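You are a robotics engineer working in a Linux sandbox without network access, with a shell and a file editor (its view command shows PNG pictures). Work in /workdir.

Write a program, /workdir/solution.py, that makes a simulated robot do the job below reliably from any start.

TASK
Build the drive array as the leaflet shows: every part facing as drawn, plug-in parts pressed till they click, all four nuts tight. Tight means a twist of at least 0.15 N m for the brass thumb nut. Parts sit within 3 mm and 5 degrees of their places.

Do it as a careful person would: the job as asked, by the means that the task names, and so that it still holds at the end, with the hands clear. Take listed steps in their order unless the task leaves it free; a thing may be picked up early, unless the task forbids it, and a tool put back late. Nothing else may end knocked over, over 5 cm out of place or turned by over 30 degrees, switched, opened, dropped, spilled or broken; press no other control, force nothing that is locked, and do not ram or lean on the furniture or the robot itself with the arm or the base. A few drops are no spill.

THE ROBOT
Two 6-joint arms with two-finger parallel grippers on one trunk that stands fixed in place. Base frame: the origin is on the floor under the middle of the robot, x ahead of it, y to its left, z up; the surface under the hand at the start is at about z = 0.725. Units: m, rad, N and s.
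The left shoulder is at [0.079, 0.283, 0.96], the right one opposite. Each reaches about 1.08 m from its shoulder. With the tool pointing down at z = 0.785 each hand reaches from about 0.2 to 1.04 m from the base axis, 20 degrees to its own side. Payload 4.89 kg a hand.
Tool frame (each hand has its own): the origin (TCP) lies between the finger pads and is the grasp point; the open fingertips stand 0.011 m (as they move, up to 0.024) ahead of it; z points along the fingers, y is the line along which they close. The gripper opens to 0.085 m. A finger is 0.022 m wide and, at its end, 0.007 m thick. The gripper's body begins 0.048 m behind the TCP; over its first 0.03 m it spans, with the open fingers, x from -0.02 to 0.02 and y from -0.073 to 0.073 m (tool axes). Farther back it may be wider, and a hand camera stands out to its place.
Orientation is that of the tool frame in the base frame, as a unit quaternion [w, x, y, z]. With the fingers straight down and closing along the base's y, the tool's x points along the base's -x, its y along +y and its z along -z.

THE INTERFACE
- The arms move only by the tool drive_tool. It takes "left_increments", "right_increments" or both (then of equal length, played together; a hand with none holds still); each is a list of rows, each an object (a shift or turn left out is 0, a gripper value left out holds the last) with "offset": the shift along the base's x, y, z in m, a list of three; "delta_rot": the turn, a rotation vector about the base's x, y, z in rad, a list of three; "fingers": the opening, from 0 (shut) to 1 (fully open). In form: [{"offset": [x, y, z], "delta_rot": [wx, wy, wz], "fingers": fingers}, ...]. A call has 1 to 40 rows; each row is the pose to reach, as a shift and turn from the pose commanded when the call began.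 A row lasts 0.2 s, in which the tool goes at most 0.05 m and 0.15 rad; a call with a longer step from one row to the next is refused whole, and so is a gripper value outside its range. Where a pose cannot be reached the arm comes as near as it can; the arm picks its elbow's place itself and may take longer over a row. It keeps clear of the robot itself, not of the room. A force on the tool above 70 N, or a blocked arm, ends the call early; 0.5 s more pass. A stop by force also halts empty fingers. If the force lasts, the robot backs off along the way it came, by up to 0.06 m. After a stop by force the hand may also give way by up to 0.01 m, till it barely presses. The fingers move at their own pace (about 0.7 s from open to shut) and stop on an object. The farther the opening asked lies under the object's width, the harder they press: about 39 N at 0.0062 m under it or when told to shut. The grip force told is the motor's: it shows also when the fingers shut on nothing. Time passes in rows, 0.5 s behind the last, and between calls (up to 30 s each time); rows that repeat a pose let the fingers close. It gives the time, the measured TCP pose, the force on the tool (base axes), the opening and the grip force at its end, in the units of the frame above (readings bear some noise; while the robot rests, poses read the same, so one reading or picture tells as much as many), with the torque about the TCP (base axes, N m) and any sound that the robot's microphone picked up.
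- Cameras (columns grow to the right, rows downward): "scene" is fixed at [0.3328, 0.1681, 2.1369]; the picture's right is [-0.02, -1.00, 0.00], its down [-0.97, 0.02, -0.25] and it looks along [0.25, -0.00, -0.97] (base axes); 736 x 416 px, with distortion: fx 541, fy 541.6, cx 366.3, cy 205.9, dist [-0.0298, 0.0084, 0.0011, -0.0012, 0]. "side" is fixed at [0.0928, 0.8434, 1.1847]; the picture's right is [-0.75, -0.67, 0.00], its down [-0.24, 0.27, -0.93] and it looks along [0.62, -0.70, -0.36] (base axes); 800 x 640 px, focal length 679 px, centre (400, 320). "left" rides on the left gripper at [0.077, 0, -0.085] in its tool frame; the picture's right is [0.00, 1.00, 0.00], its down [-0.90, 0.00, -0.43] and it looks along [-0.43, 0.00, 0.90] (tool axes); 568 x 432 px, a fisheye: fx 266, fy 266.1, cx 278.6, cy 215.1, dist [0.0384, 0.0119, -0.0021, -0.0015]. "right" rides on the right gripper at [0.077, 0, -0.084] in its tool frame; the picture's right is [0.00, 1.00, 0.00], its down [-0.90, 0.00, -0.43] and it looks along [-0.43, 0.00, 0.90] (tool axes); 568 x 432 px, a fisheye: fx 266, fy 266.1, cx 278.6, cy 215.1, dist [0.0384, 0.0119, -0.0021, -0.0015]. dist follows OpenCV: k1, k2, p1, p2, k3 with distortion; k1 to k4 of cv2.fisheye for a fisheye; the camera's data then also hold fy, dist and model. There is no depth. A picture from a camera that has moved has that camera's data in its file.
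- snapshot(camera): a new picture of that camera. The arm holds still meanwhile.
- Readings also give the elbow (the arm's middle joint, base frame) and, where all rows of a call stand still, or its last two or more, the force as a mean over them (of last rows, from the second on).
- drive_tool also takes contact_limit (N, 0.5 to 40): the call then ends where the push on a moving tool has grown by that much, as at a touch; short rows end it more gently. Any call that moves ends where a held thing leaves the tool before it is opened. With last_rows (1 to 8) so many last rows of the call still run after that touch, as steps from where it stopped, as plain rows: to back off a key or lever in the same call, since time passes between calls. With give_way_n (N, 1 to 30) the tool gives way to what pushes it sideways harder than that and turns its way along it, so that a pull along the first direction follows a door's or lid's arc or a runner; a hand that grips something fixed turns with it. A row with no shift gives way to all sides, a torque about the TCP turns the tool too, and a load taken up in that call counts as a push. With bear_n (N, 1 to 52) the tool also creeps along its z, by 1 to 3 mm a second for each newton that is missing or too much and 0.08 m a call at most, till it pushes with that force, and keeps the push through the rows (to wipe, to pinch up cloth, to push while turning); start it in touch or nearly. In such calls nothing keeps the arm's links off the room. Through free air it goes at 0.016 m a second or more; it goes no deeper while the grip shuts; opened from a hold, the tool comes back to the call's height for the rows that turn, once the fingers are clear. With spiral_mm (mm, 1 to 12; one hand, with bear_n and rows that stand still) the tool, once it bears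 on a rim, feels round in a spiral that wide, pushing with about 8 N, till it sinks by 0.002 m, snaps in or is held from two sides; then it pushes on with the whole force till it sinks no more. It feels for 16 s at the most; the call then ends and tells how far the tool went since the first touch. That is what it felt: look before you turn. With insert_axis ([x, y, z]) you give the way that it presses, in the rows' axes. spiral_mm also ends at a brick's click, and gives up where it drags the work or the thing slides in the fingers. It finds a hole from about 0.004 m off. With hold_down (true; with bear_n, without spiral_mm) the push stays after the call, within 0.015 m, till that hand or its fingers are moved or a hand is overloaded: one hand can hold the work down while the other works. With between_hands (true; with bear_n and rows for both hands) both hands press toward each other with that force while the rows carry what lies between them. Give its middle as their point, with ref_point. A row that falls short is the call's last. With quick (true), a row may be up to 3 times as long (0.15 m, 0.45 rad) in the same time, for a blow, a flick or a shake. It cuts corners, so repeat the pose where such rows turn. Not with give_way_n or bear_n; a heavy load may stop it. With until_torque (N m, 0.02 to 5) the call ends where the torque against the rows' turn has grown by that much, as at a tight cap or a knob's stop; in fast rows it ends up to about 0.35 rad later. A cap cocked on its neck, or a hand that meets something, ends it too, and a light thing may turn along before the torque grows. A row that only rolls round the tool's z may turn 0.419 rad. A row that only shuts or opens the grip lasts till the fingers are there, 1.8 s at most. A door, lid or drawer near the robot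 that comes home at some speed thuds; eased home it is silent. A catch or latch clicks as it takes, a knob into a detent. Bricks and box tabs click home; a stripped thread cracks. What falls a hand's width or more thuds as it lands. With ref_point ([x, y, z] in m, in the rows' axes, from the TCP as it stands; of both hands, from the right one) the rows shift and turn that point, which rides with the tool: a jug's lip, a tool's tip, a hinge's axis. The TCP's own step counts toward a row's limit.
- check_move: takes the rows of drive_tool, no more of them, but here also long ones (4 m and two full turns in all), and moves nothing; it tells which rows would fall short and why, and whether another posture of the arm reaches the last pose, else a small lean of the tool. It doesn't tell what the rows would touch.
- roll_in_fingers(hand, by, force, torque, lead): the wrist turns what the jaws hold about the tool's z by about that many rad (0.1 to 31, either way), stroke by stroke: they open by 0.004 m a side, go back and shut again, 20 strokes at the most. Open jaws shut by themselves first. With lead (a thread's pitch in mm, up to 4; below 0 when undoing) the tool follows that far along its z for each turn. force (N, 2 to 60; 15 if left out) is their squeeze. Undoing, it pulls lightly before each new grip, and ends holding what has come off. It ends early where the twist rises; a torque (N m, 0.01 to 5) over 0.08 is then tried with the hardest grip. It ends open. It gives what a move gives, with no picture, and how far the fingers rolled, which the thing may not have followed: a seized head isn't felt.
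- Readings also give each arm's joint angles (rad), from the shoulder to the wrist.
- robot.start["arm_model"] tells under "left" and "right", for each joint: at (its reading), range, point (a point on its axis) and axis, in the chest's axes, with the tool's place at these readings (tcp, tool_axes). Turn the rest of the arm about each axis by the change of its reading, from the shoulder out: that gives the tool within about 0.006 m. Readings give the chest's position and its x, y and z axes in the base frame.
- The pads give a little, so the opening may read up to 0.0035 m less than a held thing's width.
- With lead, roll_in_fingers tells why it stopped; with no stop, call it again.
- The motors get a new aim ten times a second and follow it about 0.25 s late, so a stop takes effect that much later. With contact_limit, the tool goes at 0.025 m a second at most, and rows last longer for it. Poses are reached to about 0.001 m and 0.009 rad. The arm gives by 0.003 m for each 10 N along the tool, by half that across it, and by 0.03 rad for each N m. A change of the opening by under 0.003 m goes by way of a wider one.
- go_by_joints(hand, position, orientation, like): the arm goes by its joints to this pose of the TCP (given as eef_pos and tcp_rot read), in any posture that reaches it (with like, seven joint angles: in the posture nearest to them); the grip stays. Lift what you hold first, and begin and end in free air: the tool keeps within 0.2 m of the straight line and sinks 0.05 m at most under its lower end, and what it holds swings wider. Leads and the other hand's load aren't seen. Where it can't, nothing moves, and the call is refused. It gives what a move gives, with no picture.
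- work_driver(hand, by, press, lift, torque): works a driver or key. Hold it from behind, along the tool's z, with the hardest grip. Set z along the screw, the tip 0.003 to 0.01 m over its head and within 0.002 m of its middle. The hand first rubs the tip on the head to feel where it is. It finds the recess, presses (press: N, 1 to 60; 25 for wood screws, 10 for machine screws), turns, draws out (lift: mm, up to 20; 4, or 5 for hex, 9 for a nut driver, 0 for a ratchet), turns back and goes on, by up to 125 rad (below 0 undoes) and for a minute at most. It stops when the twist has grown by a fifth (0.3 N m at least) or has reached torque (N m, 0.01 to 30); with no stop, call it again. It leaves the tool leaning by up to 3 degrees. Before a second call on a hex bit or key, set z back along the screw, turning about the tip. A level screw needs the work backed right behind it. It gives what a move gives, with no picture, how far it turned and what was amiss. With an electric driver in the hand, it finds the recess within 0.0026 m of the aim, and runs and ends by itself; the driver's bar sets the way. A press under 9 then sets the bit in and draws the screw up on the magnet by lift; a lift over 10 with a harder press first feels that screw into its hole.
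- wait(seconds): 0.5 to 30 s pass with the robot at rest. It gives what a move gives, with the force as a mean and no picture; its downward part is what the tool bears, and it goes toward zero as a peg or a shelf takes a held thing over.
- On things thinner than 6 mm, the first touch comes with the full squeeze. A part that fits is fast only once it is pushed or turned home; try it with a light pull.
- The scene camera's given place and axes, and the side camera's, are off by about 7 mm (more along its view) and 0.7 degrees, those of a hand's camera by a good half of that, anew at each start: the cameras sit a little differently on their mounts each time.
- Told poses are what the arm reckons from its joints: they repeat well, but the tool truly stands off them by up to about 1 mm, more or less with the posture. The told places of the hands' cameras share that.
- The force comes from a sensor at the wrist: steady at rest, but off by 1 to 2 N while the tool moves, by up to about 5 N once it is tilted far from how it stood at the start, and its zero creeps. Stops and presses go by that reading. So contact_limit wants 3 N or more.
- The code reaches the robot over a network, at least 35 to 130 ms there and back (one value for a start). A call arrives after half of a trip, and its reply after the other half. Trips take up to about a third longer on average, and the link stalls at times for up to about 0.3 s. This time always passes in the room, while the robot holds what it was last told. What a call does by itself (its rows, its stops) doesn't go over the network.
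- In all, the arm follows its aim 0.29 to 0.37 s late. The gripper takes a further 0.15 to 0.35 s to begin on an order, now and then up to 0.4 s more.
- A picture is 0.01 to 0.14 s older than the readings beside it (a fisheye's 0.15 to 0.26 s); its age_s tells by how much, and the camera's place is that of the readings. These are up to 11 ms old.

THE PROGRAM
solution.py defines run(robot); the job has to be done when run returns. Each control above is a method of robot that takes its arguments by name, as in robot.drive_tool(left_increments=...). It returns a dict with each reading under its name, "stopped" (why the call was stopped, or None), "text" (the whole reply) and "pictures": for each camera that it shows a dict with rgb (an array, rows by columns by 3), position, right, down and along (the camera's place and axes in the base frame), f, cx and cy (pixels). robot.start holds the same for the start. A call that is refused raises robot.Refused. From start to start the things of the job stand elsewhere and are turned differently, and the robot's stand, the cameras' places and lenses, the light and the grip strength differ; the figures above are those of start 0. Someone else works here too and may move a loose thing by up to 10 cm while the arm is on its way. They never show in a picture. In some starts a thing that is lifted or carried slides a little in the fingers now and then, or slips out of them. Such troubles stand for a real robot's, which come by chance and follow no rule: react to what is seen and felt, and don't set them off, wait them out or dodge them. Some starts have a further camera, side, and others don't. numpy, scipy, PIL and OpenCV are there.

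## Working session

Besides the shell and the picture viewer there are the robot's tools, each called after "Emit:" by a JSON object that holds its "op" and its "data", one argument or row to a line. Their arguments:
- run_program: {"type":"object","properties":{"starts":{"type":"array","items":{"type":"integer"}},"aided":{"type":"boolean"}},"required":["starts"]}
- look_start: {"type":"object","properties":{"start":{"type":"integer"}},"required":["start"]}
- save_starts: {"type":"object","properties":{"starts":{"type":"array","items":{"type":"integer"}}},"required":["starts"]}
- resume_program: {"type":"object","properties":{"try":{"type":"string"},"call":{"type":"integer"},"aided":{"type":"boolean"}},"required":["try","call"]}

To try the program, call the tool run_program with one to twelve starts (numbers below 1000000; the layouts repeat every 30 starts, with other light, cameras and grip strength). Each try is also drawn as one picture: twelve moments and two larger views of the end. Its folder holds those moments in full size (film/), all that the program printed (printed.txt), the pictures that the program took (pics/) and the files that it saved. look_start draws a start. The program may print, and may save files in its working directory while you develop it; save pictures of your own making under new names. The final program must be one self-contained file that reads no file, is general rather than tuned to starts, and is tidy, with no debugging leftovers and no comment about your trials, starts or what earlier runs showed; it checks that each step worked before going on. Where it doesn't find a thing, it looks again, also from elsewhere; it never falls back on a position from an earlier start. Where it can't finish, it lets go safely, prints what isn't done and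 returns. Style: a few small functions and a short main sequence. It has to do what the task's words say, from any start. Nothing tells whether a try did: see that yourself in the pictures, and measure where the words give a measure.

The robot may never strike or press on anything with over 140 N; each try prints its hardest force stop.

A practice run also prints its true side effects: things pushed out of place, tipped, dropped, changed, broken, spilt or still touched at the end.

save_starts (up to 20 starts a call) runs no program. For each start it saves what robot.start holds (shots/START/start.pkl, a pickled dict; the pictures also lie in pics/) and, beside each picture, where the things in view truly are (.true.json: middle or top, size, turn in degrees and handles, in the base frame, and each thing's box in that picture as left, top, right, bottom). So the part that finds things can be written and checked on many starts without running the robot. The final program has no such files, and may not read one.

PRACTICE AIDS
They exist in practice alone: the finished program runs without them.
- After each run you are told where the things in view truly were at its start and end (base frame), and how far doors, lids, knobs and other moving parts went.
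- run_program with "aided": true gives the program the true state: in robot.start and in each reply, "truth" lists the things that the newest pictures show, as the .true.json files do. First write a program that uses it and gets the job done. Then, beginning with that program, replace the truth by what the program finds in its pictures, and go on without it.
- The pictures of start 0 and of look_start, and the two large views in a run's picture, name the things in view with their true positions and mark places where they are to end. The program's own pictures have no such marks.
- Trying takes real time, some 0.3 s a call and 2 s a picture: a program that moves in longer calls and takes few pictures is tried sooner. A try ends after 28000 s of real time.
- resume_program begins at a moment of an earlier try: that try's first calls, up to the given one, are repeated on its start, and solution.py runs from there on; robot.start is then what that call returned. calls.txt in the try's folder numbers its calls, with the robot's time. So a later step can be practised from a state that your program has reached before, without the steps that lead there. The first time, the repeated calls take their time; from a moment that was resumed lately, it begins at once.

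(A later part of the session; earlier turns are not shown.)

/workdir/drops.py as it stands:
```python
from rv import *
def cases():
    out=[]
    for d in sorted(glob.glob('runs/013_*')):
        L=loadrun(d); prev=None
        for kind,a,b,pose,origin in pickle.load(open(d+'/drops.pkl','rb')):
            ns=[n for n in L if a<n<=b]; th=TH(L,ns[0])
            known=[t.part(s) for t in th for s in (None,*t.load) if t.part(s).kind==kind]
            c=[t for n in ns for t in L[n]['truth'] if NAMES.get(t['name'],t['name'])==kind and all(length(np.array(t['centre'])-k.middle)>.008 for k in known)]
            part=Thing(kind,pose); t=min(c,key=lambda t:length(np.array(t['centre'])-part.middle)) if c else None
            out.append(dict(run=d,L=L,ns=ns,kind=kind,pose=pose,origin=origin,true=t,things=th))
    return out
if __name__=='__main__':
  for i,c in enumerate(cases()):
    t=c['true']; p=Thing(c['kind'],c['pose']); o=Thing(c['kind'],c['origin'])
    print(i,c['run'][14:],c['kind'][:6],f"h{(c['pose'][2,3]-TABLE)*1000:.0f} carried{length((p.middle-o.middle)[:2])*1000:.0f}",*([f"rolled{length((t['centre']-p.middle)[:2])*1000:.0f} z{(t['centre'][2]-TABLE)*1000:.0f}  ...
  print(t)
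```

```bash
cd /workdir; cat src/d_arm.py src/f_plan.py
```

```text
# ---------------------------------------------------------------- the arms

UPPER_ARM, FOREARM, WRIST_LINK, WRIST_OFFSET, HAND_LENGTH = 0.425, 0.392, 0.1, 0.134, 0.242
WIDE_OPEN, ROLL_LIMIT = 0.085, 2.9


def pointing_down(place, yaw):
    """The tool's pose with the fingers straight down; at yaw 0 the camera is on the robot's side."""
    return pose_of(place, yaw * Z) @ pose_of(turn=np.pi * Y)


def rod(start, end, width):
    """A square rod between two points, to keep clear of."""
    solid = box(0, 0, width, width, -width / 2, length(end - start) / MM + width / 2, UNSEEN)
    return Thing('arm', pose_of(start, swing_between(Z, unit(end - start))), shape=Model([solid]))


class Arm:
    """One arm: where it reaches, and how it is driven."""

    def __init__(self, robot, side):
        self.robot, self.side, self.inward = robot, side, -1 if side == 'left' else 1
        self.root = np.add(robot.start['chest position'], robot.start['arm_model'][side]['point'][0])
        self.home = pointing_down((0.33, -0.5 * self.inward, 1.05), 0)
        self.mount, self.heard = None, ''
        self.held = self.grip = None  # the part in the hand, at the pose that it came from, and its grip
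        self.dropped = None  # a part that has got away, at the pose where it is likeliest
        self.read(robot.start)

    def read(self, reply):
        w, *xyz = reply[self.side + '_tcp_rot']
        self.pose = pose_of(reply[self.side + '_eef_pos'], Rotation.from_quat([*xyz, w]).as_rotvec())
        self.opening, self.squeeze = reply[self.side + '_opening'], reply[self.side + '_grasp_force']
        self.force = np.array(reply[self.side + '_wrist_force'])  # DBG

    def call(self, control, **arguments):
        try:
            reply = getattr(self.robot, control)(**arguments)
        except self.robot.Refused as refusal:
            raise Trouble(f'the {self.side} arm refused: {refusal}') from refusal
        self.read(reply)
        self.heard += reply['text']
        if self.held and ('left the tool' in reply['text'] or self.opening < self.grip.width / 3):
            fell_back = length((self.part.middle - self.held.middle)[:2]) < 0.015
            self.drop(self.held if fell_back else self.part, 'slipped out of the fingers')
        return reply

    def drop(self, part, how):
        """Notes that a part is not where it was meant to be, and ends the step."""
        self.held, self.dropped = None, Thing(part.kind, part.pose, fallen=True)
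        raise Trouble(f'the {part.kind} {how}')

    def wrist(self, pose):
        """The wrist's middle, the axis of the joint there, and the elbow's axis."""
        middle = pose[:3, 3] - HAND_LENGTH * pose[:3, 2]
        x, y, _ = middle - self.root
        pan = np.arctan2(y, x) - self.inward * np.arcsin(min(WRIST_OFFSET / np.hypot(x, y), 1))
        across = np.array([-np.sin(pan), np.cos(pan), 0])
        return middle, unit(np.cross(pose[:3, 2], across)), across

    def slack(self, pose):
        """How much farther the arm could stretch at this pose."""
        middle, axis, across = self.wrist(pose)
        end = middle - WRIST_LINK * axis - self.inward * WRIST_OFFSET * across
        return UPPER_ARM + FOREARM - length(end - self.root)

    def roll(self, pose):
        """The angle of the last joint, about the tool's z."""
        axis = self.wrist(pose)[1]
        return np.arctan2(axis @ pose[:3, 1], -axis @ pose[:3, 0])

    def reaches(self, pose, slack=0.006):
        return slack <= self.slack(pose) < 0.55 and abs(self.roll(pose)) < ROLL_LIMIT

    def above(self, pose, height=0.0):
        """The pose, raised, and drawn towards the shoulder as far as it then has to be."""
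        pose = shifted(pose, height * Z)
        while (missing := 0.004 - self.slack(pose)) > 0:
            inwards = unit((self.root - self.wrist(pose)[0]) * (1, 1, 0))
            pose = shifted(pose, (missing + MM) * inwards)
        return pose

    def body(self, pose, opening):
        """The wrist's links, the camera, the hand and what it holds, at this pose."""
        middle, axis, across = self.wrist(pose)
        knee = middle - WRIST_LINK * axis
        return [rod(middle, knee, 84), rod(knee, knee - self.inward * WRIST_OFFSET * across, 84),
                Thing('camera', pose, shape=CAMERA_BOX),
                Thing('hand', pose, shape=gripper(round(opening, 3))),
                *([self.held.at(pose @ inverse(self.grip.pose))] if self.held else [])]

    @property
    def part(self):
        """The held part, where it is now."""
        return self.held.at(self.pose @ inverse(self.grip.pose))

    def line(self, start, end, step=0.04):
        """Poses along a straight line; the wrist rolls the way round that its limits allow."""
        swing = swing_between(start[:3, 2], end[:3, 2])
        twist = turn_between(turned(start, swing), end) @ end[:3, 2]
        twist += 2 * np.pi * round((self.roll(end) - self.roll(start) - twist) / (2 * np.pi))
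        shift = end[:3, 3] - start[:3, 3]
        count = int(max(length(shift) / step, (length(swing) + abs(twist)) / 0.13)) + 1
        return [shifted(turned(start, t * swing), t * shift) @ pose_of(turn=t * twist * Z)
                for t in np.arange(1, count + 1) / count]

    def drive(self, poses, opening=None, **options):
        """Follows the poses; gives why it was stopped, if it was."""
        for first in range(0, len(poses), 22):
            rows = [{'offset': (pose - self.pose)[:3, 3].tolist(),
                     'delta_rot': turn_between(self.pose, pose).tolist()}
                    for pose in poses[first:first + 22]]
            if opening is not None:
                rows[0]['fingers'] = min(opening / WIDE_OPEN, 1)
            reply = self.call('drive_tool', **{self.side + '_increments': rows}, **options)
            if reply['stopped']:
                return reply['stopped']

    def route(self, start, way, step=0.04):
        """Poses within reach along straight lines through the given ones."""
        return [self.above(pose) for here, there in zip([start, *way], way)
                if not np.allclose(here, there, atol=1e-5) for pose in self.line(here, there, step)]

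    def follow(self, way, opening=None, step=0.04, **options):
        """Goes through the given poses. A short last row makes the arm land exactly."""
        *poses, goal = [self.pose, *self.route(self.pose, way, step)]
        back = (poses[-1] - goal)[:3, 3] if poses else np.zeros(3)
        landing = [shifted(goal, 3 * MM * unit(back))] if length(back) > 6 * MM else []
        return self.drive([*poses[1:], *landing, goal], opening, **options)

    def open_to(self, opening):
        self.drive([self.pose], opening)

    def view(self):
        picture = self.robot.snapshot(camera=self.side)['pictures'][self.side]
        return View(picture, self.mount, self.body(self.pose, self.opening)[3:])

# ---------------------------------------------------------------- planning

# The leaflet's steps in their order: each part, and where its underside ends up in the kit (mm).
SEATS = [('battery', 66.1, 64.1, 24), ('memory module', 64, -5.2, 25.5), ('memory module', 64, -26.2, 25.5),
         ('heat sink', 66.1, 28, 26.3), ('boot stick', 64, -69.6, 24), ('controller card', 64, -47.3, 26),
         ('fan', -65, 50, 24), ('fan', 3, 50, 24), ('dust filter', -38.2, -66.1, 24),
         *[('drive', x, -12, 28) for x in (-82, -54, -26, 2)], ('top plate', 0, 0, 136),
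         *[('nut', x, y, 139) for x, y in POSTS]]

# How far above its seat a part first meets the kit (mm), and the parts that click home.
MOUTHS = {'battery': 9, 'memory module': 17, 'heat sink': 6, 'boot stick': 12, 'controller card': 25,
          'fan': 28, 'dust filter': 28, 'drive': 39, 'top plate': 13, 'nut': 10}
CLICKING = ('battery', 'memory module', 'heat sink', 'boot stick', 'controller card', 'drive')

# How a thing may be gripped: the turn of the fingers (degrees from closing along its y), the
# width there, the height of the fingertips, the places along it, and how far aside (mm).
GRIPS = {
    'battery': [(0, 18, 11, (0, -8, 8), 0)],
    'memory module': [(0, 4, 21, (0, -10, 10), 0), (90, 68, 20, (0,), 0)],
    'heat sink': [(90, 40, 12, (0, -6, 6), 0), (0, 40, 12, (0, -6, 6), 0)],
    'boot stick': [(0, 8, 27, (0,), 0), (90, 17, 27, (0,), 0)],
    'controller card': [(0, 1.6, 42, (20,), 0)],
    'fan': [(0, 15, 44, (0, -10, 10), 0), (90, 60, 42, (0,), 0), (20, 24, 44, (0,), 0), (-20, 24, 44, (0,), 0)],
    'dust filter': [(0, 6, 41, (0, -18, 18, -30, 30), 0)],
    'drive': [(90, 9.5, 78, (0,), 0)],
    'top plate': [(0, 14, 14, (0,), 0)],
    'nut': [(turn, 22, 4, (0,), 0) for turn in range(0, 180, 30)],
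    'base': [(0, 9, 52, (-12, -40), -46.3)],
    'tray': [(90, 27, 12, (22,), 0), (0, 21, 12, (71, -71), 22), (0, 11, 11, (42,), -20)],
}
TILTS = (0, 0.2, -0.2, 0.4, -0.4, 0.6, -0.6, 0.8, -0.8, 1.0, -1.0)

# The slant that counts for a grip which leaves in doubt how the part is turned, and for one that may spin it.
ASKEW, ROUGH = 1.1, 3.0

MEETING = np.array([0.6, 0, 1.0])  # where one hand passes a part to the other

# How far what is too heavy to lift may be slid over the table, and the parts that may be set aside for it.
SLIDES = {'base': 0.16, 'tray': 0.045}
SMALL = ('battery', 'heat sink', 'nut', 'fan')

Grip = dataclasses.make_dataclass('Grip', 'pose width slant cost'.split())
Plan = collections.namedtuple('Plan', 'thing slot arm grip opening goal release cost')


@functools.cache
def grips_from(*ways):
    """The tool's poses in an upright thing's frame, the plainest first; it tilts about the line of closing."""
    grips = []
    for turn, width, height, places, aside in ways:
        for along, tilt, flip in itertools.product(places, TILTS, (0, np.pi)):
            tips = pointing_down(np.array([along, aside, max(height, 3 + 11 * abs(np.sin(tilt)))]) * MM, flip)
            pose = tips @ pose_of(turn=tilt * Y) @ pose_of(-fingertip(width * MM) * Z)
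            slant = abs(tilt) + (ASKEW if turn % 30 else 0)
            cost = slant + abs(along - places[0]) / 80 + (width / 74) ** 2
            grips.append(Grip(pose_of(turn=np.radians(turn) * Z) @ pose, width * MM, slant, cost))
    return sorted(grips, key=lambda grip: grip.cost)


@functools.cache
def loose_grips(kind, up):
    """Grips for a fallen part, by the way up in its frame: across its axes, or roughly, across any level line."""
    part, grips = Thing(kind, pose_of(turn=swing_between(unit(np.array(up)), Z))), []
    edges = part.pose[:3, :3].T * part.model.size[:, None]
    lines = [(axis, ASKEW, (0, 0.28, -0.28, 0.42, -0.42)) for axis in unit(edges) if abs(axis[2]) < 0.85]
    lines += [(np.cos(yaw) * X + np.sin(yaw) * Y, ROUGH, (0,)) for yaw in np.arange(8) * np.pi / 8]
    for (line, doubt, shares), flip in itertools.product(lines, (1, -1)):
        width, span = round(abs(edges @ line).sum(), 4), edges[length(np.cross(edges, line), axis=1).argmax()]
        down, steepest = unit(line * line[2] - Z), np.eye(4)
        steepest[:3, :3] = np.column_stack([flip * np.cross(line, down), flip * line, down])
        for share, tilt in itertools.product(shares, TILTS) if width < 0.074 else ():
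            pad = shifted(steepest, part.middle + share * span) @ pose_of(turn=tilt * Y)
            sunk = cast(carry(pad, -0.2 * Z), pad[None, :3, 2], [part])[0][0] - 0.2
            pose = pad @ pose_of((0.005 * np.sign(tilt), 0, min(0.006, sunk + 0.018) - fingertip(width)))
            under = lowest([part]) + 1.3 * MM - lowest([Thing('hand', pose, shape=gripper(width))])
            pose, slant = shifted(pose, max(under, 0) * Z), doubt + np.arccos(-pose[2, 2])
            if gap(Thing('hand', pose, shape=gripper(width + 0.007)), [part]) > 0:
                grips.append(Grip(inverse(part.pose) @ pose, width, slant, slant + abs(share) + (width / 0.074) ** 2))
    return sorted(grips, key=lambda grip: grip.cost)


def grips_of(part):
    loose = loose_grips(part.kind, tuple(part.pose[2, :3].round(2))) if part.fallen or not upright(part) else []
    return grips_from(*GRIPS.get(part.kind, ())) + loose


def twins(thing):
    """The poses in which a part lies just as it does."""
    count = SYMMETRY.get(thing.kind, 1)
    return [thing.pose @ pose_of(turn=2 * np.pi * k / count * Z) for k in range(count)]


def upright(thing):
    return thing.pose[2, 2] > np.cos(0.07)


def apart_from(things, thing, slot):
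    """The things, without a thing or without the part in one of its slots."""
    rest = [Thing(thing.kind, thing.pose, tuple(one for one in thing.load if one != slot))] if slot else []
    return [other for other in things if other is not thing] + rest


def keeps_off(pieces, obstacles, margin):
    return all(gap(piece, obstacles, margin) >= margin for piece in pieces)


def room_for(arm, part, grip, obstacles, rise=0.025):
    """How wide the fingers can open around a grip, and what its tightness costs; None if it won't do.

    The hand has to be able to rise straight up from there, by so much.
    """
    pose = part.pose @ grip.pose
    if not (pose[2, 2] < -0.5 and arm.reaches(pose) and arm.reaches(shifted(pose, rise * Z))):
        return None
    if lowest(arm.body(pose, grip.width)[:4]) < TABLE + MM / 2:
        return None
    drawn_in = (part.at(arm.above(pose, up) @ inverse(grip.pose)) for up in np.arange(0.03, 0.16, 0.02)
                if arm.slack(shifted(pose, up * Z)) < 0.004)
    if part.kind in SLIDES:
        obstacles = [*obstacles, part]
    elif not keeps_off(drawn_in, obstacles, 0.004):
        return None
    way, room = [arm.above(pose, up) for up in (0, 0.02, 0.045, 0.08)], None
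    for spare, margin, cost in ((0.007, 0.001, 0.3), (0.011, 0.0025, 0.15), (0.018, 0.005, 0)):
        opening = min(grip.width + spare, WIDE_OPEN)
        if not keeps_off((piece for one in way for piece in arm.body(one, opening)[3::-1]), obstacles, margin):
            break
        room = opening, cost
    return room


def plan_move(arms, things, thing, slot, goals, steepest=np.inf, rise=0.025):
    """The best way to bring a part to one of the goals in one grip, or None. The first arm is preferred."""
    part, obstacles, best = thing.part(slot), apart_from(things, thing, slot), None
    for grip, (rank, arm) in itertools.product(grips_of(part), enumerate(arms)):
        cost = grip.cost + 0.25 * rank
        if grip.slant > steepest or best and cost >= best.cost:
            continue
        reached = [goal for goal in goals if (pose := goal @ grip.pose)[2, 2] < -0.5
                   and abs(pose[2, 1]) < 0.2 and arm.reaches(pose)]
        start = reached and room_for(arm, part, grip, obstacles)
        for goal in reached if start else ():
            total = cost + start[1] + 0.02 * abs(arm.roll(goal @ grip.pose))
            if (not best or total < best.cost) and (end := room_for(arm, part.at(goal), grip, obstacles, rise)):
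                if not best or total + end[1] < best.cost:
                    best = Plan(thing, slot, arm, grip, start[0], goal, end[0], total + end[1])
    return best


def plan_fitting(arms, things, thing, slot, seated):
    """A way from an upright part's place straight into its seat. Nuts are turned, so their grip is upright."""
    if upright(thing):
        steepest, rise = 0 if seated.kind == 'nut' else 1, max(MOUTHS[seated.kind] + 3, 25) * MM
        return plan_move(arms, things, thing, slot, twins(seated), steepest, rise)


def plan_passing(arms, things, thing, goals):
    """How one hand can hold up a lying part for the other to bring it to a goal: a plan for each, or None."""
    others, best, least = apart_from(things, thing, None), None, np.inf
    for giver, taker in itertools.permutations(arms, 2):
        takings = [Plan(thing, None, taker, grip, None, goal, room[0], grip.cost + room[1])
                   for grip in grips_from(*GRIPS[thing.kind]) for goal in goals
                   if grip.slant < 0.5 and (room := room_for(taker, thing.at(goal), grip, others))]
        heading = np.arctan2(*(MEETING - giver.root)[1::-1])
        for grip in grips_of(thing):
            shown = placed(thing, MEETING, pose_of(turn=(heading - np.arctan2(*grip.pose[1::-1, 2])) * Z))
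            pose, hopeful = shown.pose @ grip.pose, [one for one in takings if grip.cost + one.cost < least]
            if hopeful and grip.slant < ROUGH and pose[2, 2] < 0.1 and giver.reaches(pose):
                start, hand = room_for(giver, thing, grip, others), giver.body(pose, grip.width + 0.011)
                for taking in hopeful if start else ():
                    room = room_for(taker, shown, taking.grip, hand)
                    if room and (cost := grip.cost + start[1] + taking.cost + 2 * room[1]) < least:
                        giving = Plan(thing, None, giver, grip, start[0], shown.pose, grip.width + 0.011, cost)
                        best, least = (giving, taking._replace(opening=room[0])), cost
    return best


def plan_press(arms, things, seated):
    """An arm, and its pose with the shut fingertips on a seated part; their seam lies across the part."""
    wide, _, high = seated.model.size / MM
    for grip in grips_from(*[(90, 0, high, (0,), aside) for aside in (0, -wide / 7, wide / 7)]):
        for arm in arms:
            if room_for(arm, seated, grip, things):
                return arm, seated.pose @ grip.pose
    raise Trouble(f'there is no room to press the {seated.kind}')


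def able_arms(arms, things, thing, slot=None, steepest=np.inf):
    """The arms that can grip a part at all."""
    part, others = thing.part(slot), apart_from(things, thing, slot)
    grips = [grip for grip in grips_of(part) if grip.slant <= steepest]
    return [arm for arm in arms if any(room_for(arm, part, grip, others) for grip in grips)]


def stands_at(thing, spot, rests):
    return [stood(thing, spot, pose_of(turn=k * np.pi / 4 * Z) @ rest) for rest in rests for k in range(8)]


def plan_aside(arms, things, thing, spots, rests=RESTS[:1], onward=None, steepest=ROUGH - 0.01):
    """A way to put a loose part on a free spot; if asked, so that there is a good plan onward from there."""
    others = apart_from(things, thing, None)
    able = able_arms(arms, things, thing, None, steepest)
    merits = np.array([gap(stood(thing, spot, rests[0]), others, 0.06) - 0.03 * length(spot - thing.middle)
                       + 0.3 * min(0.1, *[arm.slack(pointing_down(spot, 0)) for arm in arms]) for spot in spots])
    for _ in range(5 if able else 0):
        spot = spots[merits.argmax()]
        merits[length(spots - spot, axis=1) < 0.06] = -np.inf
        stands = [one for one in stands_at(thing, spot, rests) if keeps_off([one], others, 0.015)]
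        plans = [plan for one in stands if (plan := onward(one))] if onward else []
        for spare in (0.35, np.inf):
            if onward:
                stands = [plan.thing for plan in plans if plan.cost < min(one.cost for one in plans) + spare]
            if plan := plan_move(able, things, thing, None, [one.pose for one in stands], steepest):
                return plan


def plan_regrip(arms, things, thing, spots, seated):
    """A way to put a loose part down so that it can go to its seat next, or else be stood up next."""
    others = apart_from(things, thing, None)

    def fitting(one):
        return plan_fitting(arms, others, one, None, seated)

    def righting(one):
        goals = [stand.pose for stand in stands_at(one, one.middle, RESTS[:1])]
        return plan_move(arms, others, one, None, goals, ROUGH - 0.01)

    return (plan_aside(arms, things, thing, spots, RESTS[:1], fitting)
            or thing.kind in SMALL and plan_aside(arms, things, thing, spots, RESTS[1:5], righting))


def sweep_of(thing, goal):
    return [thing.at(shifted(thing.pose, share * (goal - thing.pose)[:3, 3])) for share in (0.25, 0.5, 0.75, 1)]


def in_the_way(thing, goal, other):
    """Whether a thing, slid to a goal, would come too near to another."""
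    return not keeps_off(sweep_of(thing, goal), [other], min(0.008, gap(thing, [other]) - MM / 2))


def plan_slide(arms, things, thing, slid_so_far, serves, spots):
    """The least sliding after which a thing serves, or None. Small parts may be in its way."""
    others, limit = apart_from(things, thing, None), SLIDES.get(thing.kind, 0)
    shifts = table_grid((0, 0), limit, 0.01, -TABLE).reshape(-1, 3) @ thing.pose[:3, :3].T
    stocked = [(other, slot) for other in others if other.kind in HOLDS for slot in other.load
               if able_arms(arms, things, other, slot, 0)]
    best, least = None, np.inf
    for shift in sorted(shifts[length(shifts + slid_so_far, axis=1) <= limit], key=length):
        goal = shifted(thing.pose, shift)
        if length(shift) < least and length(spots - goal[:3, 3], axis=1).min() < 0.02:
            blockers = [other for other in others if in_the_way(thing, goal, other)]
            cost = length(shift) + sum(0.02 if one.kind in SMALL else np.inf for one in blockers)
            rest, there = [other for other in others if other not in blockers], thing.at(goal)
            if cost < least and serves(there) and all(able_arms(arms, [there, *rest], *one, 0) for one in stocked):
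                if plan := plan_move(arms, rest, thing, None, [goal]):
                    best, least = plan, cost
    return best
```

```bash
cd /workdir; cat src/g_bench.py src/z_main.py dbg.py
```

```text
# ---------------------------------------------------------------- the bench

CARRY_HEIGHT = TABLE + 0.175
LOOSE = ('tray', 'rack', 'top plate', 'heat sink', 'battery', *['fan'] * 2, *['nut'] * 4)

# Where the hand stands to look, in a thing's axes: x, y, z (m), and its turn (degrees).
AROUND_BASE = [(-.06, -.06, .19, 0), (-.07, 0, .19, 90), (0, .02, .19, 180), (.07, 0, .19, -90),
               (.06, -.06, .19, 0), (.16, -.1, .25, 0), (-.12, -.12, .25, 0)]
ALONG_TABLE = [[(-.36, -.06, .25, 0), (-.12, -.12, .25, 0), (.16, -.1, .25, 0), (.34, -.02, .25, 0)],
               [(.42, .04, .22, -70), (.2, -.12, .22, -70), (-.1, .04, .22, 180), (-.4, -.1, .22, 70)]]
AROUND = [(0, -.1, .19, 0), (.06, 0, .19, 90), (0, .1, .19, 180)]


class Bench:
    """What is known of the things on the table, and the arms; the first is the one at work."""

    def __init__(self, robot):
        self.robot, self.arms = robot, [Arm(robot, 'left'), Arm(robot, 'right')]
        self.base = Thing('base', np.eye(4))
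        self.things, self.missing = [], [Thing(kind, np.eye(4), HOLDS.get(kind, ())) for kind in LOOSE]
        self.spots = None  # places on the table top
        self.slid, self.presses = collections.defaultdict(float), collections.Counter()
        self.random = np.random.default_rng(0)

    @property
    def arm(self):
        return self.arms[0]

    @property
    def tall(self):
        return [thing for thing in self.things if thing.kind in ('leaflet', 'wall')]

    def others(self, thing):
        return apart_from(self.things, thing, None)

    def use(self, arm):
        """Changes to an arm. The other one parks, unless it is holding up a part."""
        if arm is not self.arm:
            if not self.arm.held:
                self.travel(self.arm.home)
            self.arms.reverse()

    def raised(self, pose):
        """The pose, so high that the hand and what it holds pass over everything."""
        height = MEETING[2] + 0.09 if any(arm.held for arm in self.arms[1:]) else CARRY_HEIGHT
        return self.arm.above(pose, max(height - lowest(self.arm.body(pose, self.arm.opening)), 0))

    def clear(self, poses):
        return all(gap(piece, self.tall) > 0.005 for pose in poses for piece in self.arm.body(pose, WIDE_OPEN))

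    def go(self, way, opening=None, **options):
        if stopped := self.arm.follow(way, opening, **options):
            raise Trouble(f'the {self.arm.side} arm was stopped: {stopped}')

    def travel(self, goal, opening=None):
        """Goes up, across and down to a pose, by a way that keeps clear of the leaflet."""
        arm, way = self.arm, [goal]
        if length((goal - arm.pose)[:2, 3]) > 0.015 or length(turn_between(arm.pose, goal)) > 0.15:
            start, end = self.raised(arm.pose), self.raised(goal)
            for back in (0, 0.06, 0.12, 0.2):
                inwards = -back * self.base.pose[:3, 1]
                way = [start, shifted(start, inwards), shifted(end, inwards), end, goal]
                if self.clear(arm.route(start, way[1:4])):
                    break
        self.go(way, opening)

    def look_from(self, thing, places):
        """Pictures from places around a thing, as near to them as the arm can safely come."""
        arm, views = self.arm, []
        around = pose_of((*thing.middle[:2], TABLE), yaw_of(thing.pose) * Z)
        for *place, turn in places:
            pose = self.raised(around @ pointing_down(place, np.radians(90 + turn)))
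            pose = pose @ pose_of(turn=(np.clip(arm.roll(pose), -ROLL_LIMIT, ROLL_LIMIT) - arm.roll(pose)) * Z)
            while not self.clear([pose]):
                pose = arm.above(shifted(pose, -0.02 * self.base.pose[:3, 1]))
            self.travel(pose, None if arm.held else WIDE_OPEN)
            views.append(arm.view())
        return views


# ---------------------------------------------------------------- keeping track of things

def find_base(bench):
    """Parks both arms and finds the base from above, or else with the hands' cameras."""
    bench.use(bench.arms[1])
    bench.travel(bench.arm.home)
    views = [View(bench.robot.snapshot(camera='scene')['pictures']['scene'])]
    for arm in [*bench.arms, None]:
        if found := find_all(bench.base, 1, views, [], (0.7, 0), 0.9):
            bench.base.pose = found[0].pose
            leaflet = find_leaflet(bench.base, views, np.linspace(-0.12, 0.12, 7))
            bench.things = [bench.base, leaflet, Thing('wall', bench.base.pose)]
            return
        if arm:
            bench.use(arm)
            bench.travel(pointing_down((0.6, -0.2 * arm.inward, 1.1), 0))
            views = [arm.view()]
    raise Trouble('the base is not found')


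def calibrate_arm(bench):
    """Looks at the base from all sides to learn how the hand's camera sits; gives the pictures."""
    base = bench.base
    for _ in range(3):
        views = bench.look_from(base, AROUND_BASE[:1])
        seen, sure = find_at(base, base.middle, views, [])
        note('first look at base', seen, sure)  # DBG
        if sure > SURE:
            base.pose = seen.pose
        views += bench.look_from(base, AROUND_BASE[1:])
        try:
            bench.arm.mount, seen = calibrate(views, base, [])
        except Trouble:
            base.pose = next(iter(find_all(base, 1, views, [], base.middle, 0.3)), base).pose
        else:
            base.pose = seen.pose
            base.album += [(view, base.pose) for view in views]
            note('calibrated', seen, txt(bench.arm.mount))  # DBG
            return views
    raise Trouble('the base is not seen well enough')


def lies_as(thing, part):
    """Whether a thing lies much as a part of its kind would in a slot or a seat."""
    return (length(thing.middle - part.middle) < 0.006
            and any(length(turn_between(pose, part.pose)) < 0.12 for pose in twins(thing)))


def vacancies(things, kind):
    """The empty slots for a kind of part, each with its holder."""
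    return [(holder, slot) for holder in things for slot in HOLDS.get(holder.kind, ())
            if slot[0] == kind and slot not in holder.load]


def enter(bench, thing, pose):
    """Notes where a thing is. A part in a slot counts as its holder's load again."""
    thing.pose, bench.missing = pose, [other for other in bench.missing if other is not thing]
    note('found', thing, true_of(thing))  # DBG
    for holder, slot in vacancies(bench.things, thing.kind):
        if lies_as(thing, holder.part(slot)):
            holder.load += (slot,)
            return
    bench.things.append(thing)


def take_stock(bench, views, centre, reach):
    """Looks for the missing things in the pictures."""
    for _, alike in itertools.groupby(list(bench.missing), key=lambda thing: (thing.kind, thing.fallen)):
        alike = list(alike)
        for thing, seen in zip(alike, find_all(alike[0], len(alike), views, bench.things, centre, reach)):
            enter(bench, thing, seen.pose)


def survey(bench):
    """Finds the base, calibrates each arm that reaches it, and finds the other things."""
    find_base(bench)
    base, leaflet, wall = bench.things
    offset = (inverse(base.pose) @ leaflet.pose)[0, 3]
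    near = [arm for arm in bench.arms if length(arm.root - base.middle) < 1.12]
    for arm in sorted(near, key=lambda arm: -length(arm.root - base.middle)):
        bench.use(arm)
        views = calibrate_arm(bench)
    bench.arms = [arm for arm in bench.arms if arm in near]
    views += bench.look_from(base, ALONG_TABLE[0][::3] + ALONG_TABLE[1])
    leaflet.pose, wall.pose = find_leaflet(base, views, [offset]).pose, base.pose
    note('leaflet', txt(inverse(base.pose) @ leaflet.pose))  # DBG
    take_stock(bench, views, base.middle, 0.6)
    spots = carry(base.pose, table_grid((0, -0.2), 0.4, 0.025, -TABLE).reshape(-1, 3))
    bench.spots = spots[bare(spots, 0.04, views, bench.things) > 0.95]
    with contextlib.suppress(Trouble):
        for thing in bench.missing[:1]:
            seek(bench, thing)


def look_afresh(bench, thing, places):
    """Pictures from about these places, never twice from quite the same."""
    return bench.look_from(thing, places + bench.random.uniform(-1, 1, (len(places), 4)) * (0.02, 0.02, 0, 15))


def seek(bench, thing):
    """Looks for a missing thing in the slots and seats near where it last was, around there, and everywhere."""
    views = []
    if thing.pose[:3, 3].any():
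        views = look_afresh(bench, thing, AROUND)
        seats = [(bench.base, seat) for seat in SEATS if seat[0] == thing.kind and seat not in bench.base.load]
        for guess in (holder.part(slot) for holder, slot in vacancies(bench.things, thing.kind) + seats):
            if length((guess.middle - thing.middle)[:2]) < 0.02:
                seen, sure = judged(guess, views, bench.things, on_table(0.002, 0.02))
                note('guess', seen, sure)  # DBG
                if sure > SURE and lies_as(seen, guess):
                    return enter(bench, thing, guess.pose)
        take_stock(bench, views, thing.middle, 0.18)
    for places in ALONG_TABLE:
        if thing in bench.missing:
            views += look_afresh(bench, bench.base, places)
            take_stock(bench, views, bench.base.middle, 0.6)
    if thing in bench.missing:
        raise Trouble(f'the {thing.kind} is not found')


def seek_anew(bench, thing):
    bench.things, bench.missing = bench.others(thing), [thing, *bench.missing]
    bench.travel(bench.raised(bench.arm.pose))
    seek(bench, thing)


def locate(bench, thing, views, leeway):
    """Corrects a thing's pose from pictures; seeks it anew if the last does not show it there."""
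    freedoms = on_table(leeway, min(leeway / thing.model.radius, 0.3))[:2 if thing.kind == 'nut' else 3]
    others = bench.others(thing)
    seen = judged(thing, views, others, freedoms, lead=25)[0]
    sure = refine(seen, views[-1:], others, freedoms / 4)[1] * np.sqrt(agreement(seen, views, others))
    note('locate', seen, round(sure, 2), 'by', txt(inverse(thing.pose) @ seen.pose))  # DBG
    if sure < 0.22:
        seek_anew(bench, thing)
        raise Trouble(f'the {thing.kind} was not where it had been')
    thing.pose = seen.pose


def look_again(bench, thing):
    """Looks all round a thing, and corrects what is known of it and of the loose things near it."""
    views = look_afresh(bench, thing, AROUND)
    for one in [one for one in bench.things if one.kind in MARKS and one is not bench.base]:
        shown = best_views(one, views, bench.others(one))
        if gap(one, [thing], 0.1) < 0.08 and in_sight(one, shown[0], bench.others(one)) > 0.6:
            locate(bench, one, shown[::-1], 0.012)


def persist(bench, step, *arguments):
    """Does a step; where it goes wrong, puts things in order and tries again."""
    for tried in range(10):
        try:
            if tried:
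                recover(bench)
            return step(bench, *arguments)
        except Trouble as trouble:
            print(f'Trouble: {trouble}.')
            note('Trouble:', trouble)  # DBG
    raise Trouble('giving up')


def withdraw(bench):
    recover(bench)
    bench.travel(bench.arm.home)


def run(robot):
    bench = Bench(robot)
    try:
        persist(bench, survey)
        for seat in SEATS:
            persist(bench, fit_part, seat)
    except Trouble:
        print('Not fitted:', ', '.join(seat[0] for seat in SEATS if seat not in bench.base.load))
    with contextlib.suppress(Trouble):
        persist(bench, withdraw)


import pickle, time, re, traceback
LOG, SPY, NOTES = {}, [], []
def txt(p): return f"{np.round(p[:3,3]*1000,1)}{np.round(Rotation.from_matrix(p[:3,:3]).as_euler('ZYX',degrees=True),1)}".replace('  ',' ')
class Spy:
    def __init__(s,r): s.r=r; s.start=r.start; s.Refused=r.Refused; s.n=0; s.last=None; s.bench=None; s.truth=None
    def __getattr__(s,k):
        def f(**a):
            s.n+=1; r=getattr(s.r,k)(**a)
            if k=='snapshot':
                b=s.bench; arm=b.arm; s.truth=r.get('truth')
                LOG[s.n]=dict({k:v for k,v in r['pictures'][a['camera']].items() if k!='rgb'},camera=a['camera'],mount=arm.mount,tool=arm.pose,opening=arm.opening,held=arm.held and (arm.held.kind,arm.grip.pose),things=[(t.kind,t.pose,t.load) for t in b.things],truth=r.get('truth'))
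            else:
                s.last=r
                if (r['stopped'] and 'as much as was asked' not in r['stopped']) or 'thud' in r['text'] or 'crack' in r['text']: note('!!',k,extra(r))
            return r
        return f
def extra(r):
    e=' | '.join(l for l in r['text'].split('\n') if not l.startswith(('left','right','chest','time_s')))
    return re.sub(r"stopped in row (\d+) \(\w+ hand\): the force on the tool changed by as much as was asked; the commanded pose now lies on the row's line, as far along as the tool got",r'CONTACT\1',e)
def note(*a):
    def f(x):
        if isinstance(x,Thing): return f"{x.kind} {txt(x.pose)} "+','.join(f'{100*v:.0f}' for v in getattr(x,'parts',()))
        return str(np.round(x,4)) if isinstance(x,np.ndarray) else str(x)
    print(f'#{SPY[0].n if SPY else 0}',*map(f,a),file=NOTES[0] if NOTES else None,flush=True)
def say(arm,label,goal=None):
    if not SPY: return
    r=SPY[0].last
    note(' ',label,'rel '+txt(inverse(goal)@arm.part.pose) if goal is not None else txt(arm.pose),'F',arm.force,'open',round(arm.opening*1000,1),'grip',r[arm.side+'_grasp_force'],extra(r))
NAMES={'backup battery':'battery','copper heat sink':'heat sink','cooling fan':'fan','array drive':'drive','brass thumb nut':'nut'}
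def true_of(part):
    c=[t for t in SPY[0].truth or [] if NAMES.get(t['name'],t['name'])==part.kind]
    if c:
        t=min(c,key=lambda t:length(np.array(t['centre'])-part.middle))
        return f"true {np.round((np.array(t['centre'])-part.middle)@part.pose[:3,:3]*1000,1)} {(t['yaw']-np.degrees(yaw_of(part.pose))+90)%180-90:.0f} tilt {t['tilt']}"
    return ''
def in_hand(bench,view,part=None):
    if not SPY: return
    arm=bench.arm; part=part or arm.part; R=arm.pose[:3,:3]; hands=view.hands; view.hands=hands[:1]
    fr=np.array([[*(.004*R[:,0]),0,0,0],[*(.004*R[:,2]),0,0,0],[0,0,0,*(.06*R[:,1])]])
    seen,share=fit(part,[view],bench.things,fr); view.hands=hands
    note('   in hand',txt(inverse(part.pose)@seen.pose),round(share,2),true_of(part))
def seated(bench,seat):
    if not SPY: return
    v=bench.arm.view(); part=bench.base.part(seat)
    seen,share=refine(part,[v],bench.things,any_way(.003,.03))
    note('   seated',txt(inverse(part.pose)@seen.pose),round(share,2),round(agreement(part,[v],bench.things),2),true_of(part))
_run,_Bench=run,Bench
def Bench(robot):
    robot.bench=_Bench(robot); return robot.bench
def run(robot):
    NOTES.append(open('notes.txt','w')); SPY.append(Spy(robot)); t=time.process_time()
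    try: _run(SPY[0])
    except Exception: note(traceback.format_exc()); print(traceback.format_exc()[-300:])
    finally: pickle.dump(LOG,open('log.pkl','wb')); print('cpu',time.process_time()-t)
```

```bash
cd /workdir; cat src/h_steps.py; ps aux | grep t10.py; cat t10.py
```

```text
# ---------------------------------------------------------------- handling

def grasp(bench, plan):
    """Looks at a part twice on the way down to it and shuts the fingers; True if they are on it."""
    arm, thing, grip, planned = plan.arm, plan.thing, plan.grip, plan.thing.part(plan.slot)
    target = planned.pose @ grip.pose
    bench.use(arm)
    views = bench.look_from(thing, AROUND[::2]) if thing.kind == 'fan' or thing.fallen else []
    bench.travel(bench.raised(target), plan.opening)
    for leeway, height in ((0.012, 0.04), (0.004, 0)):
        views.append(arm.view())
        if thing.fallen and thing.kind == 'nut' and not height:
            seen = settled(tumbled(thing, thing.middle, views, bench.others(thing)))
            thing.pose = seen.pose if seen.pose[:3, 2] @ thing.pose[:3, 2] < 0.8 else thing.pose
        locate(bench, thing, views, leeway)
        part = thing.part(plan.slot)
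        pose, others = part.pose @ grip.pose, apart_from(bench.things, thing, plan.slot)
        shift, turn = length((pose - target)[:3, 3]), length(turn_between(target, pose))
        if turn > 0.4 or shift + turn / 30 > 0.0015 and not room_for(arm, part, grip, others):
            raise Trouble(f'the {part.kind} needs another grip')
        if height:
            bench.go([arm.above(pose, height)])
    if not shut_on(bench, part, grip, pose):
        grip.cost += 0.4
        return False
    return True


def shut_on(bench, part, grip, pose):
    """Goes gently down to a pose and shuts the fingers; True if they are on the part."""
    arm = bench.arm
    pose = shifted(pose, -1.5 * MM * Z * (2 * (part.middle[2] - lowest([part])) < 0.007))
    if arm.follow([pose], step=0.005, contact_limit=6) and length((arm.pose - pose)[:3, 3]) > 0.003:
        say(arm, 'bumped')  # DBG
        return False
    arm.open_to(0)
    say(arm, 'shut')  # DBG
    widths = [one.width for one in [grip, *grips_of(part)] if one.slant < ROUGH]
    return (any(abs(arm.opening - width) < min(0.003, width / 2) for width in widths)
            or grip.slant >= ROUGH and arm.opening > part.model.size.min() / 2)


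def take_hold(arm, part, grip):
    """Notes that a part is in the hand. Closing centres it between the fingers; the rest of the miss stays."""
    miss = inverse(part.pose @ grip.pose) @ arm.pose
    pose = grip.pose @ pose_of(miss[:3, 3] * (1, 0, 1), turn_between(np.eye(4), miss) * Y)
    arm.held, arm.grip, arm.heard = part, Grip(pose, min(grip.width, arm.opening + MM), grip.slant, 0), ''


def pick_up(bench, plan):
    arm, thing = plan.arm, plan.thing
    if not grasp(bench, plan):
        let_go(bench, plan.opening)
        look_again(bench, thing)
        raise Trouble(f'the fingers missed the {thing.part(plan.slot).kind}')
    take_hold(arm, thing.part(plan.slot), plan.grip)
    thing.load = tuple(slot for slot in thing.load if slot != plan.slot)
    bench.things = bench.others(arm.held)
    bench.go([shifted(arm.pose, 0.025 * Z)], step=0.005, contact_limit=25)


def let_go(bench, opening):
    """Opens the fingers and rises clear."""
    bench.arm.held = None
    bench.arm.open_to(opening)
    bench.go([shifted(bench.arm.pose, 0.02 * Z), bench.raised(bench.arm.pose)], step=0.02)


def height_over(arm, goal):
    return (arm.part.pose - goal)[2, 3]


def lower(arm, goal, mouth, near):
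    """Lowers the held part to a goal. Where it stops farther off than near, it feels for the way in."""
    target = goal @ arm.grip.pose
    say(arm, 'over', goal)  # DBG
    arm.follow([shifted(target, (mouth + 3 * MM) * Z), shifted(target, -0.008 * Z)], step=0.003, contact_limit=4)
    say(arm, 'touch', goal)  # DBG
    if 'snap' not in arm.heard and height_over(arm, goal) > near:
        arm.drive([arm.pose] * 3, bear_n=10, spiral_mm=3, insert_axis=[0, 0, -1])
        say(arm, 'spiral', goal)  # DBG


def set_down(bench, goal, opening):
    """Puts the held part down."""
    arm, part = bench.arm, bench.arm.held
    bench.travel(arm.above(goal @ arm.grip.pose, 0.04))
    lower(arm, goal, 0.016, 0.008)
    in_doubt = height_over(arm, goal) > 0.008 or arm.grip.slant >= ROUGH or not upright(part.at(goal))
    let_go(bench, opening)
    if in_doubt:
        seek_anew(bench, Thing(part.kind, goal, fallen=True))
    else:
        part.fallen = arm.grip.slant >= ASKEW
        enter(bench, part, goal)


def put_aside(bench, plan):
    pick_up(bench, plan)
    set_down(bench, plan.goal, plan.release)


def pass_on(bench, giving, taking):
    """One hand picks up a lying part and holds it upright; the other takes it and sets it down."""
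    giver, taker = giving.arm, taking.arm
    pick_up(bench, giving)
    bench.travel(giving.goal @ giver.grip.pose)
    part = giver.part
    bench.use(taker)
    bench.travel(shifted(part.pose @ taking.grip.pose, 0.04 * Z), taking.opening)
    in_hand(bench, taker.view(), part)  # DBG
    if not shut_on(bench, part, taking.grip, part.pose @ taking.grip.pose):
        taking.grip.cost += 0.4
        let_go(bench, taking.opening)
        raise Trouble(f'the {part.kind} could not be passed on')
    take_hold(taker, part, taking.grip)
    part.pose, giver.held = taking.goal, None
    giver.open_to(giving.release)
    giver.follow([giver.pose @ pose_of(-0.12 * Z), giver.home])
    set_down(bench, taking.goal, taking.release)


def recover(bench):
    """After a step that went wrong: puts back what the hands hold, lifts them clear, and notes what got away."""
    for arm in list(bench.arms):
        if arm is bench.arm or arm.held:
            bench.use(arm)
            if arm.squeeze > 5 and not arm.held:
                arm.open_to(arm.opening + 0.006)
            bench.travel(bench.raised(arm.pose))
        if arm.held:
            set_down(bench, arm.held.pose, min(arm.grip.width + 0.009, WIDE_OPEN))
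        if arm.dropped:
            arm.dropped, bench.missing = None, [arm.dropped, *bench.missing]


def drag(bench, plan):
    arm, thing = plan.arm, plan.thing
    if not grasp(bench, plan):
        let_go(bench, plan.opening)
        raise Trouble(f'the fingers missed the {thing.kind}')
    start = arm.pose
    for _ in range(2):
        arm.follow([shifted(start, (plan.goal - thing.pose)[:3, 3] * (1, 1, 0))], step=0.008)
        say(arm, 'slid')  # DBG
    shift = (arm.pose - start)[:3, 3] * (1, 1, 0)
    thing.pose = shifted(thing.pose, shift)
    bench.slid[thing] += shift
    let_go(bench, plan.release)
    locate(bench, thing, [arm.view()], 0.012)


def clear_way(bench, thing, goal):
    """Sets aside the small parts in a thing's way, and those that it would hem in at its goal."""
    sweep = sweep_of(thing, goal)
    for part in [one for one in bench.things if one.kind in SMALL]:
        there = Thing(thing.kind, goal, tuple(SEATS) if (thing.kind, part.kind) == ('base', 'nut') else thing.load)
        if in_the_way(thing, goal, part) or not able_arms(bench.arms, [there, *bench.things], part):
            beside = [keeps_off([stood(part, spot, np.eye(4))], sweep, 0.06) for spot in bench.spots]
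            if plan := plan_aside(bench.arms, bench.things, part, bench.spots[beside]):
                note('clear', part, txt(plan.goal))  # DBG
                put_aside(bench, plan)


def slide(bench, thing, serves):
    """Slides the base or the tray over the table till it serves; False if there is no way to."""
    plan = plan_slide(bench.arms, bench.things, thing, bench.slid[thing], serves, bench.spots)
    if plan:
        note('slide', thing, (plan.goal - thing.pose)[:3, 3])  # DBG
        clear_way(bench, thing, plan.goal)
        drag(bench, plan)
    return bool(plan)


# ---------------------------------------------------------------- building

def posts_in_reach(bench, base, spare):
    return all(max(arm.slack(pointing_down(base.part(seat).pose[:3, 3] + 0.05 * Z, 0))
                   for arm in bench.arms) > spare for seat in SEATS[-len(POSTS):])


def make_room(bench):
    """Brings the posts into reach, and frees the parts that the hand cannot get at beside the kit."""
    base = bench.base
    stuck = [one for one in bench.things if one.kind in SMALL and not able_arms(bench.arms, bench.things, one)]
    if not (posts_in_reach(bench, base, 0.009) and keeps_off([base], stuck, 0.045)):
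        slide(bench, base, lambda there: posts_in_reach(bench, there, 0.014) and keeps_off([there], stuck, 0.05))
    clear_way(bench, base, base.pose)


def sources(things, kind):
    """Where parts of a kind are that are not yet fitted: each a thing and its slot, or none."""
    return [(thing, slot) for thing in things if thing.kind != 'base'
            for slot in (None, *thing.load) if thing.part(slot).kind == kind]


def hands_out(bench, others, slot, seated, tray):
    """Whether, with the tray there, one part can go to its seat and the others can be gripped."""
    return (all(able_arms(bench.arms, others, tray, one) for one in tray.load[::-1])
            and plan_fitting(bench.arms, others, tray, slot, seated))


def ease(bench, thing, slot, seated):
    """Brings a part nearer to being fitted: slides its tray, stands it in a slot, or puts it down anew."""
    arms, things, spots = bench.arms, bench.things, bench.spots
    if slot:
        return slide(bench, thing, functools.partial(hands_out, bench, bench.others(thing), slot, seated))
    slots = [holder.part(slot).pose for holder, slot in vacancies(things, thing.kind)]
    flat = slots and length(askew(thing)) < 0.25
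    if plans := flat and plan_passing(arms, things, thing, slots):
        note('pass', thing, plans[0].grip.width, txt(plans[0].grip.pose), txt(plans[1].grip.pose))  # DBG
        pass_on(bench, *plans)
        return True
    plan = (flat and plan_move(arms, things, thing, None, slots, ROUGH - 0.01)
            or not slots and plan_regrip(arms, things, thing, spots, seated)
            or plan_aside(arms, things, thing, spots, [RESTS[k] for k in range(6) if not (slots and k == 0)])
            or plan_aside(arms, things, thing, spots, [turn_of(thing.pose)], None, np.inf))
    if plan:
        note('relay', thing, txt(plan.goal), plan.arm.side, plan.grip.width, plan.grip.slant)  # DBG
        put_aside(bench, plan)
    return bool(plan)


def plan_seat(bench, seat):
    """A way to bring a part straight into a seat; where there is none, it makes one. Fallen parts go first."""
    for _ in range(5):
        seated, found = bench.base.part(seat), sources(bench.things, seat[0])
        found = [source for source in found if source[0].fallen] or found
        plans = [plan for source in found if (plan := plan_fitting(bench.arms, bench.things, *source, seated))]
        if plans:
            return min(plans, key=lambda plan: plan.cost)
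        if not any(ease(bench, *source, seated) for source in found):
            for thing in dict(found):
                (seek_anew if thing.fallen else look_again)(bench, thing)
            for thing, _ in sources(bench.missing, seat[0])[:1]:
                seek(bench, thing)
    raise Trouble(f'the {seat[0]} cannot be brought to its seat')


def hover(bench, place):
    """Brings the held part to just over its place in the base, looking at the base on the way."""
    arm, base, views = bench.arm, bench.base, []
    bench.travel(bench.raised(base.pose @ place @ arm.grip.pose))
    for leeway, height in ((0.008, 18), (0.003, 10)):
        if arm.held.kind != 'top plate':
            views.append(arm.view())
            locate(bench, base, views, leeway)
            in_hand(bench, views[-1])  # DBG
        over = shifted(base.pose @ place @ arm.grip.pose, (MOUTHS[arm.held.kind] + height) * MM * Z)
        if arm.follow([over], step=0.005, contact_limit=6):
            return bench.go([shifted(arm.pose, 0.005 * Z)])


def insert(bench, place):
    """Brings the held part into its seat, with a new look whenever it sticks at the mouth."""
    arm, kind = bench.arm, bench.arm.held.kind
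    mouth, near = MOUTHS[kind] * MM, -1 if kind in CLICKING else 0.0072 if kind == 'nut' else 0.0025
    for _ in range(3):
        arm.heard = ''
        hover(bench, place)
        lower(arm, bench.base.pose @ place, mouth, near)
        wedged = 0.007 if 'held from two sides' in arm.heard else 0.002
        if 'snap' in arm.heard or height_over(arm, bench.base.pose @ place) < 0.6 * mouth + wedged:
            return
        bench.go([shifted(arm.pose, 0.02 * Z)], step=0.01)
    raise Trouble(f'the {kind} does not go in')


def press_home(bench, seat):
    """Presses a part home with the fingertips, and feels whether it is down."""
    arm, pose = plan_press(bench.arms, bench.things, bench.base.part(seat))
    bench.presses[seat] += 1
    bench.use(arm)
    bench.travel(arm.above(pose, max(MOUTHS[seat[0]] * MM, 0.02)), 0)
    arm.heard = ''
    arm.follow([shifted(pose, 0.015 * Z), shifted(pose, -0.016 * Z)], step=0.002,
               contact_limit=35 if seat[0] in CLICKING else 8)
    height = gap(Thing('hand', arm.pose, shape=gripper(0)), [bench.base.part(seat)], 0.1)
    note('  poke rel', np.array([0, 0, round(height * 1000, 1)]), arm.force, 'snap' * ('snap' in arm.heard))  # DBG
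    bench.go([shifted(arm.pose, 0.02 * Z), bench.raised(arm.pose)], step=0.02)
    if 'snap' not in arm.heard and height > 0.0025:
        part = bench.base.part(seat)
        arm.drop(part.at(shifted(part.pose, height * Z)), 'does not go home')


def screw_down(bench, place):
    """Turns the held nut till it is tight."""
    arm = bench.arm
    for _ in range(6):
        text = arm.call('roll_in_fingers', hand=arm.side, by=31, torque=0.25, lead=1.0)['text']
        say(arm, 'rolled', bench.base.pose @ place)  # DBG
        if 'torque asked for' in text:
            return
    arm.drop(arm.part, 'does not get tight')


def fetch(bench, seat):
    """Fetches a part and puts it into its seat; True if it is heard or felt to be home."""
    base = bench.base
    if not base.load or not posts_in_reach(bench, base, 0.009):
        make_room(bench)
    plan = plan_seat(bench, seat)
    arm, place = plan.arm, inverse(base.pose) @ plan.goal
    note('=====', seat, arm.side, 'tilt', plan.grip.slant, 'width', plan.grip.width, plan.opening, plan.release, round(plan.cost, 2))  # DBG
    if seat[0] == 'top plate':
        bench.use(arm)
        locate(bench, base, bench.look_from(base, AROUND_BASE[:5:4]), 0.008)
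    pick_up(bench, plan)
    bench.presses[seat] = 0
    insert(bench, place)
    home = 'snap' in arm.heard if seat[0] in CLICKING else height_over(arm, base.pose @ place) < 0.0025
    if seat[0] == 'nut':
        screw_down(bench, place)
    let_go(bench, max(plan.release, arm.opening))
    return home or seat[0] == 'nut'


def fit_part(bench, seat):
    """Fills a seat, once all is known that could be in the way. A part that has fallen into it is pressed."""
    while lost := [thing for thing in bench.missing if thing.fallen or thing.kind not in SMALL]:
        seek(bench, lost[0])
    inside = [thing for thing, _ in sources(bench.things, seat[0])
              if thing.kind != 'nut' and lies_as(thing, bench.base.part(seat))]
    if inside and bench.presses[seat] < 2:
        bench.things.remove(inside[0])
        press_home(bench, seat)
    elif not fetch(bench, seat):
        press_home(bench, seat)
    seated(bench, seat)  # DBG
    bench.base.load += (seat,)
agent     8241  0.0  0.0   4320  2604 ?        S    02:25   0:00 grep t10.py
from drops import *
import time,pl
def natural():
    out=[]
    for run,n0,kind,org in (('174',215,'fan',0),('163',259,'drive',0),('168',248,'drive',1),('168',300,'drive',1),('170',467,'nut',0),('172',399,'nut',0),('158',399,'nut',0),('161',237,'dust filter',1),('174',119,'heat sink',0)):
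        d='runs/014_start'+run; L=loadrun(d); ns=[n for n in L if n>n0][:3]; th=TH(L,ns[0])
        import re
        l=next(l for l in open(d+'/notes.txt') if l.startswith(f'#{ns[-1]} guess')); m=re.search(r'\[([^]]*)\]\[([^]]*)\]',l); a,b=(np.array(x.replace('-',' -').split(),float) for x in m.groups())
        pose=pose_of(a/1000); pose[:3,:3]=Rotation.from_euler('ZYX',b,degrees=True).as_matrix()
        known=[t.part(s) for t in th for s in (None,*t.load) if t.part(s).kind==kind]
        c=[t for n in ns for t in L[n]['truth'] if NAMES.get(t['name'],t['name'])==kind and all(length(np.array(t['centre'])-k.middle)>.008 for k in known)]
        part=Thing(kind,pose); t=min(c,key=lambda t:length(np.array(t['centre'])-part.middle)) if c else None
        out.append(dict(run=d,L=L,ns=ns,kind=kind,pose=pose,origin=pose,true=t,things=th))
    return out
def allcases(): return cases()+natural()
def err(g,c): return (f"{length(g.middle-c['true']['centre'])*1000:.0f}mm" if c['true'] else f'z{(g.middle[2]-TABLE)*1000:.0f}')+f" T{np.degrees(np.arccos(np.clip(g.pose[2,2],-1,1))):.0f}"
if __name__=='__main__':
  C=allcases(); part=int(sys.argv[1]); R={}
  sel=[i for i,c in enumerate(C) if not c['true'] or c['true']['centre'][2]>.7]
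  if sys.argv[2:]: sel=list(map(int,sys.argv[2:]))
  for i in sel[part::2]:
    c=C[i]; vs=[V(c['L'],n) for n in c['ns']]; t0=time.time(); k=c['kind']; T=album(c['L'],list(c['things']))
    t=Thing(k,c['origin'] if length((c['origin']-c['pose'])[:2,3])<.015 else c['pose'],fallen=True)
    F=find_all(t,1,vs,T,t.middle,.18)
    o=' '.join(err(f,c)+' '+','.join(f'{100*v:.0f}' for v in f.parts) for f in F) or '--'
    sp=[s for s in t.spare if hasattr(s,'parts')]
    if sp and c['true']: s=min(sp,key=lambda s:length(s.middle-c['true']['centre'])); o+=f" [{len(sp)}: {err(s,c)} {','.join(f'{100*v:.0f}' for v in s.parts)}]"
    R[i]=F[0].pose if F else None
    print(i,k[:6],f"z{c['true'] and round((c['true']['centre'][2]-TABLE)*1000)} T{c['true'] and c['true']['tilt']}: {o} {time.time()-t0:.0f}s",flush=True)
    pickle.dump(R,open(f'/tmp/R{part}.pkl','wb'))
```

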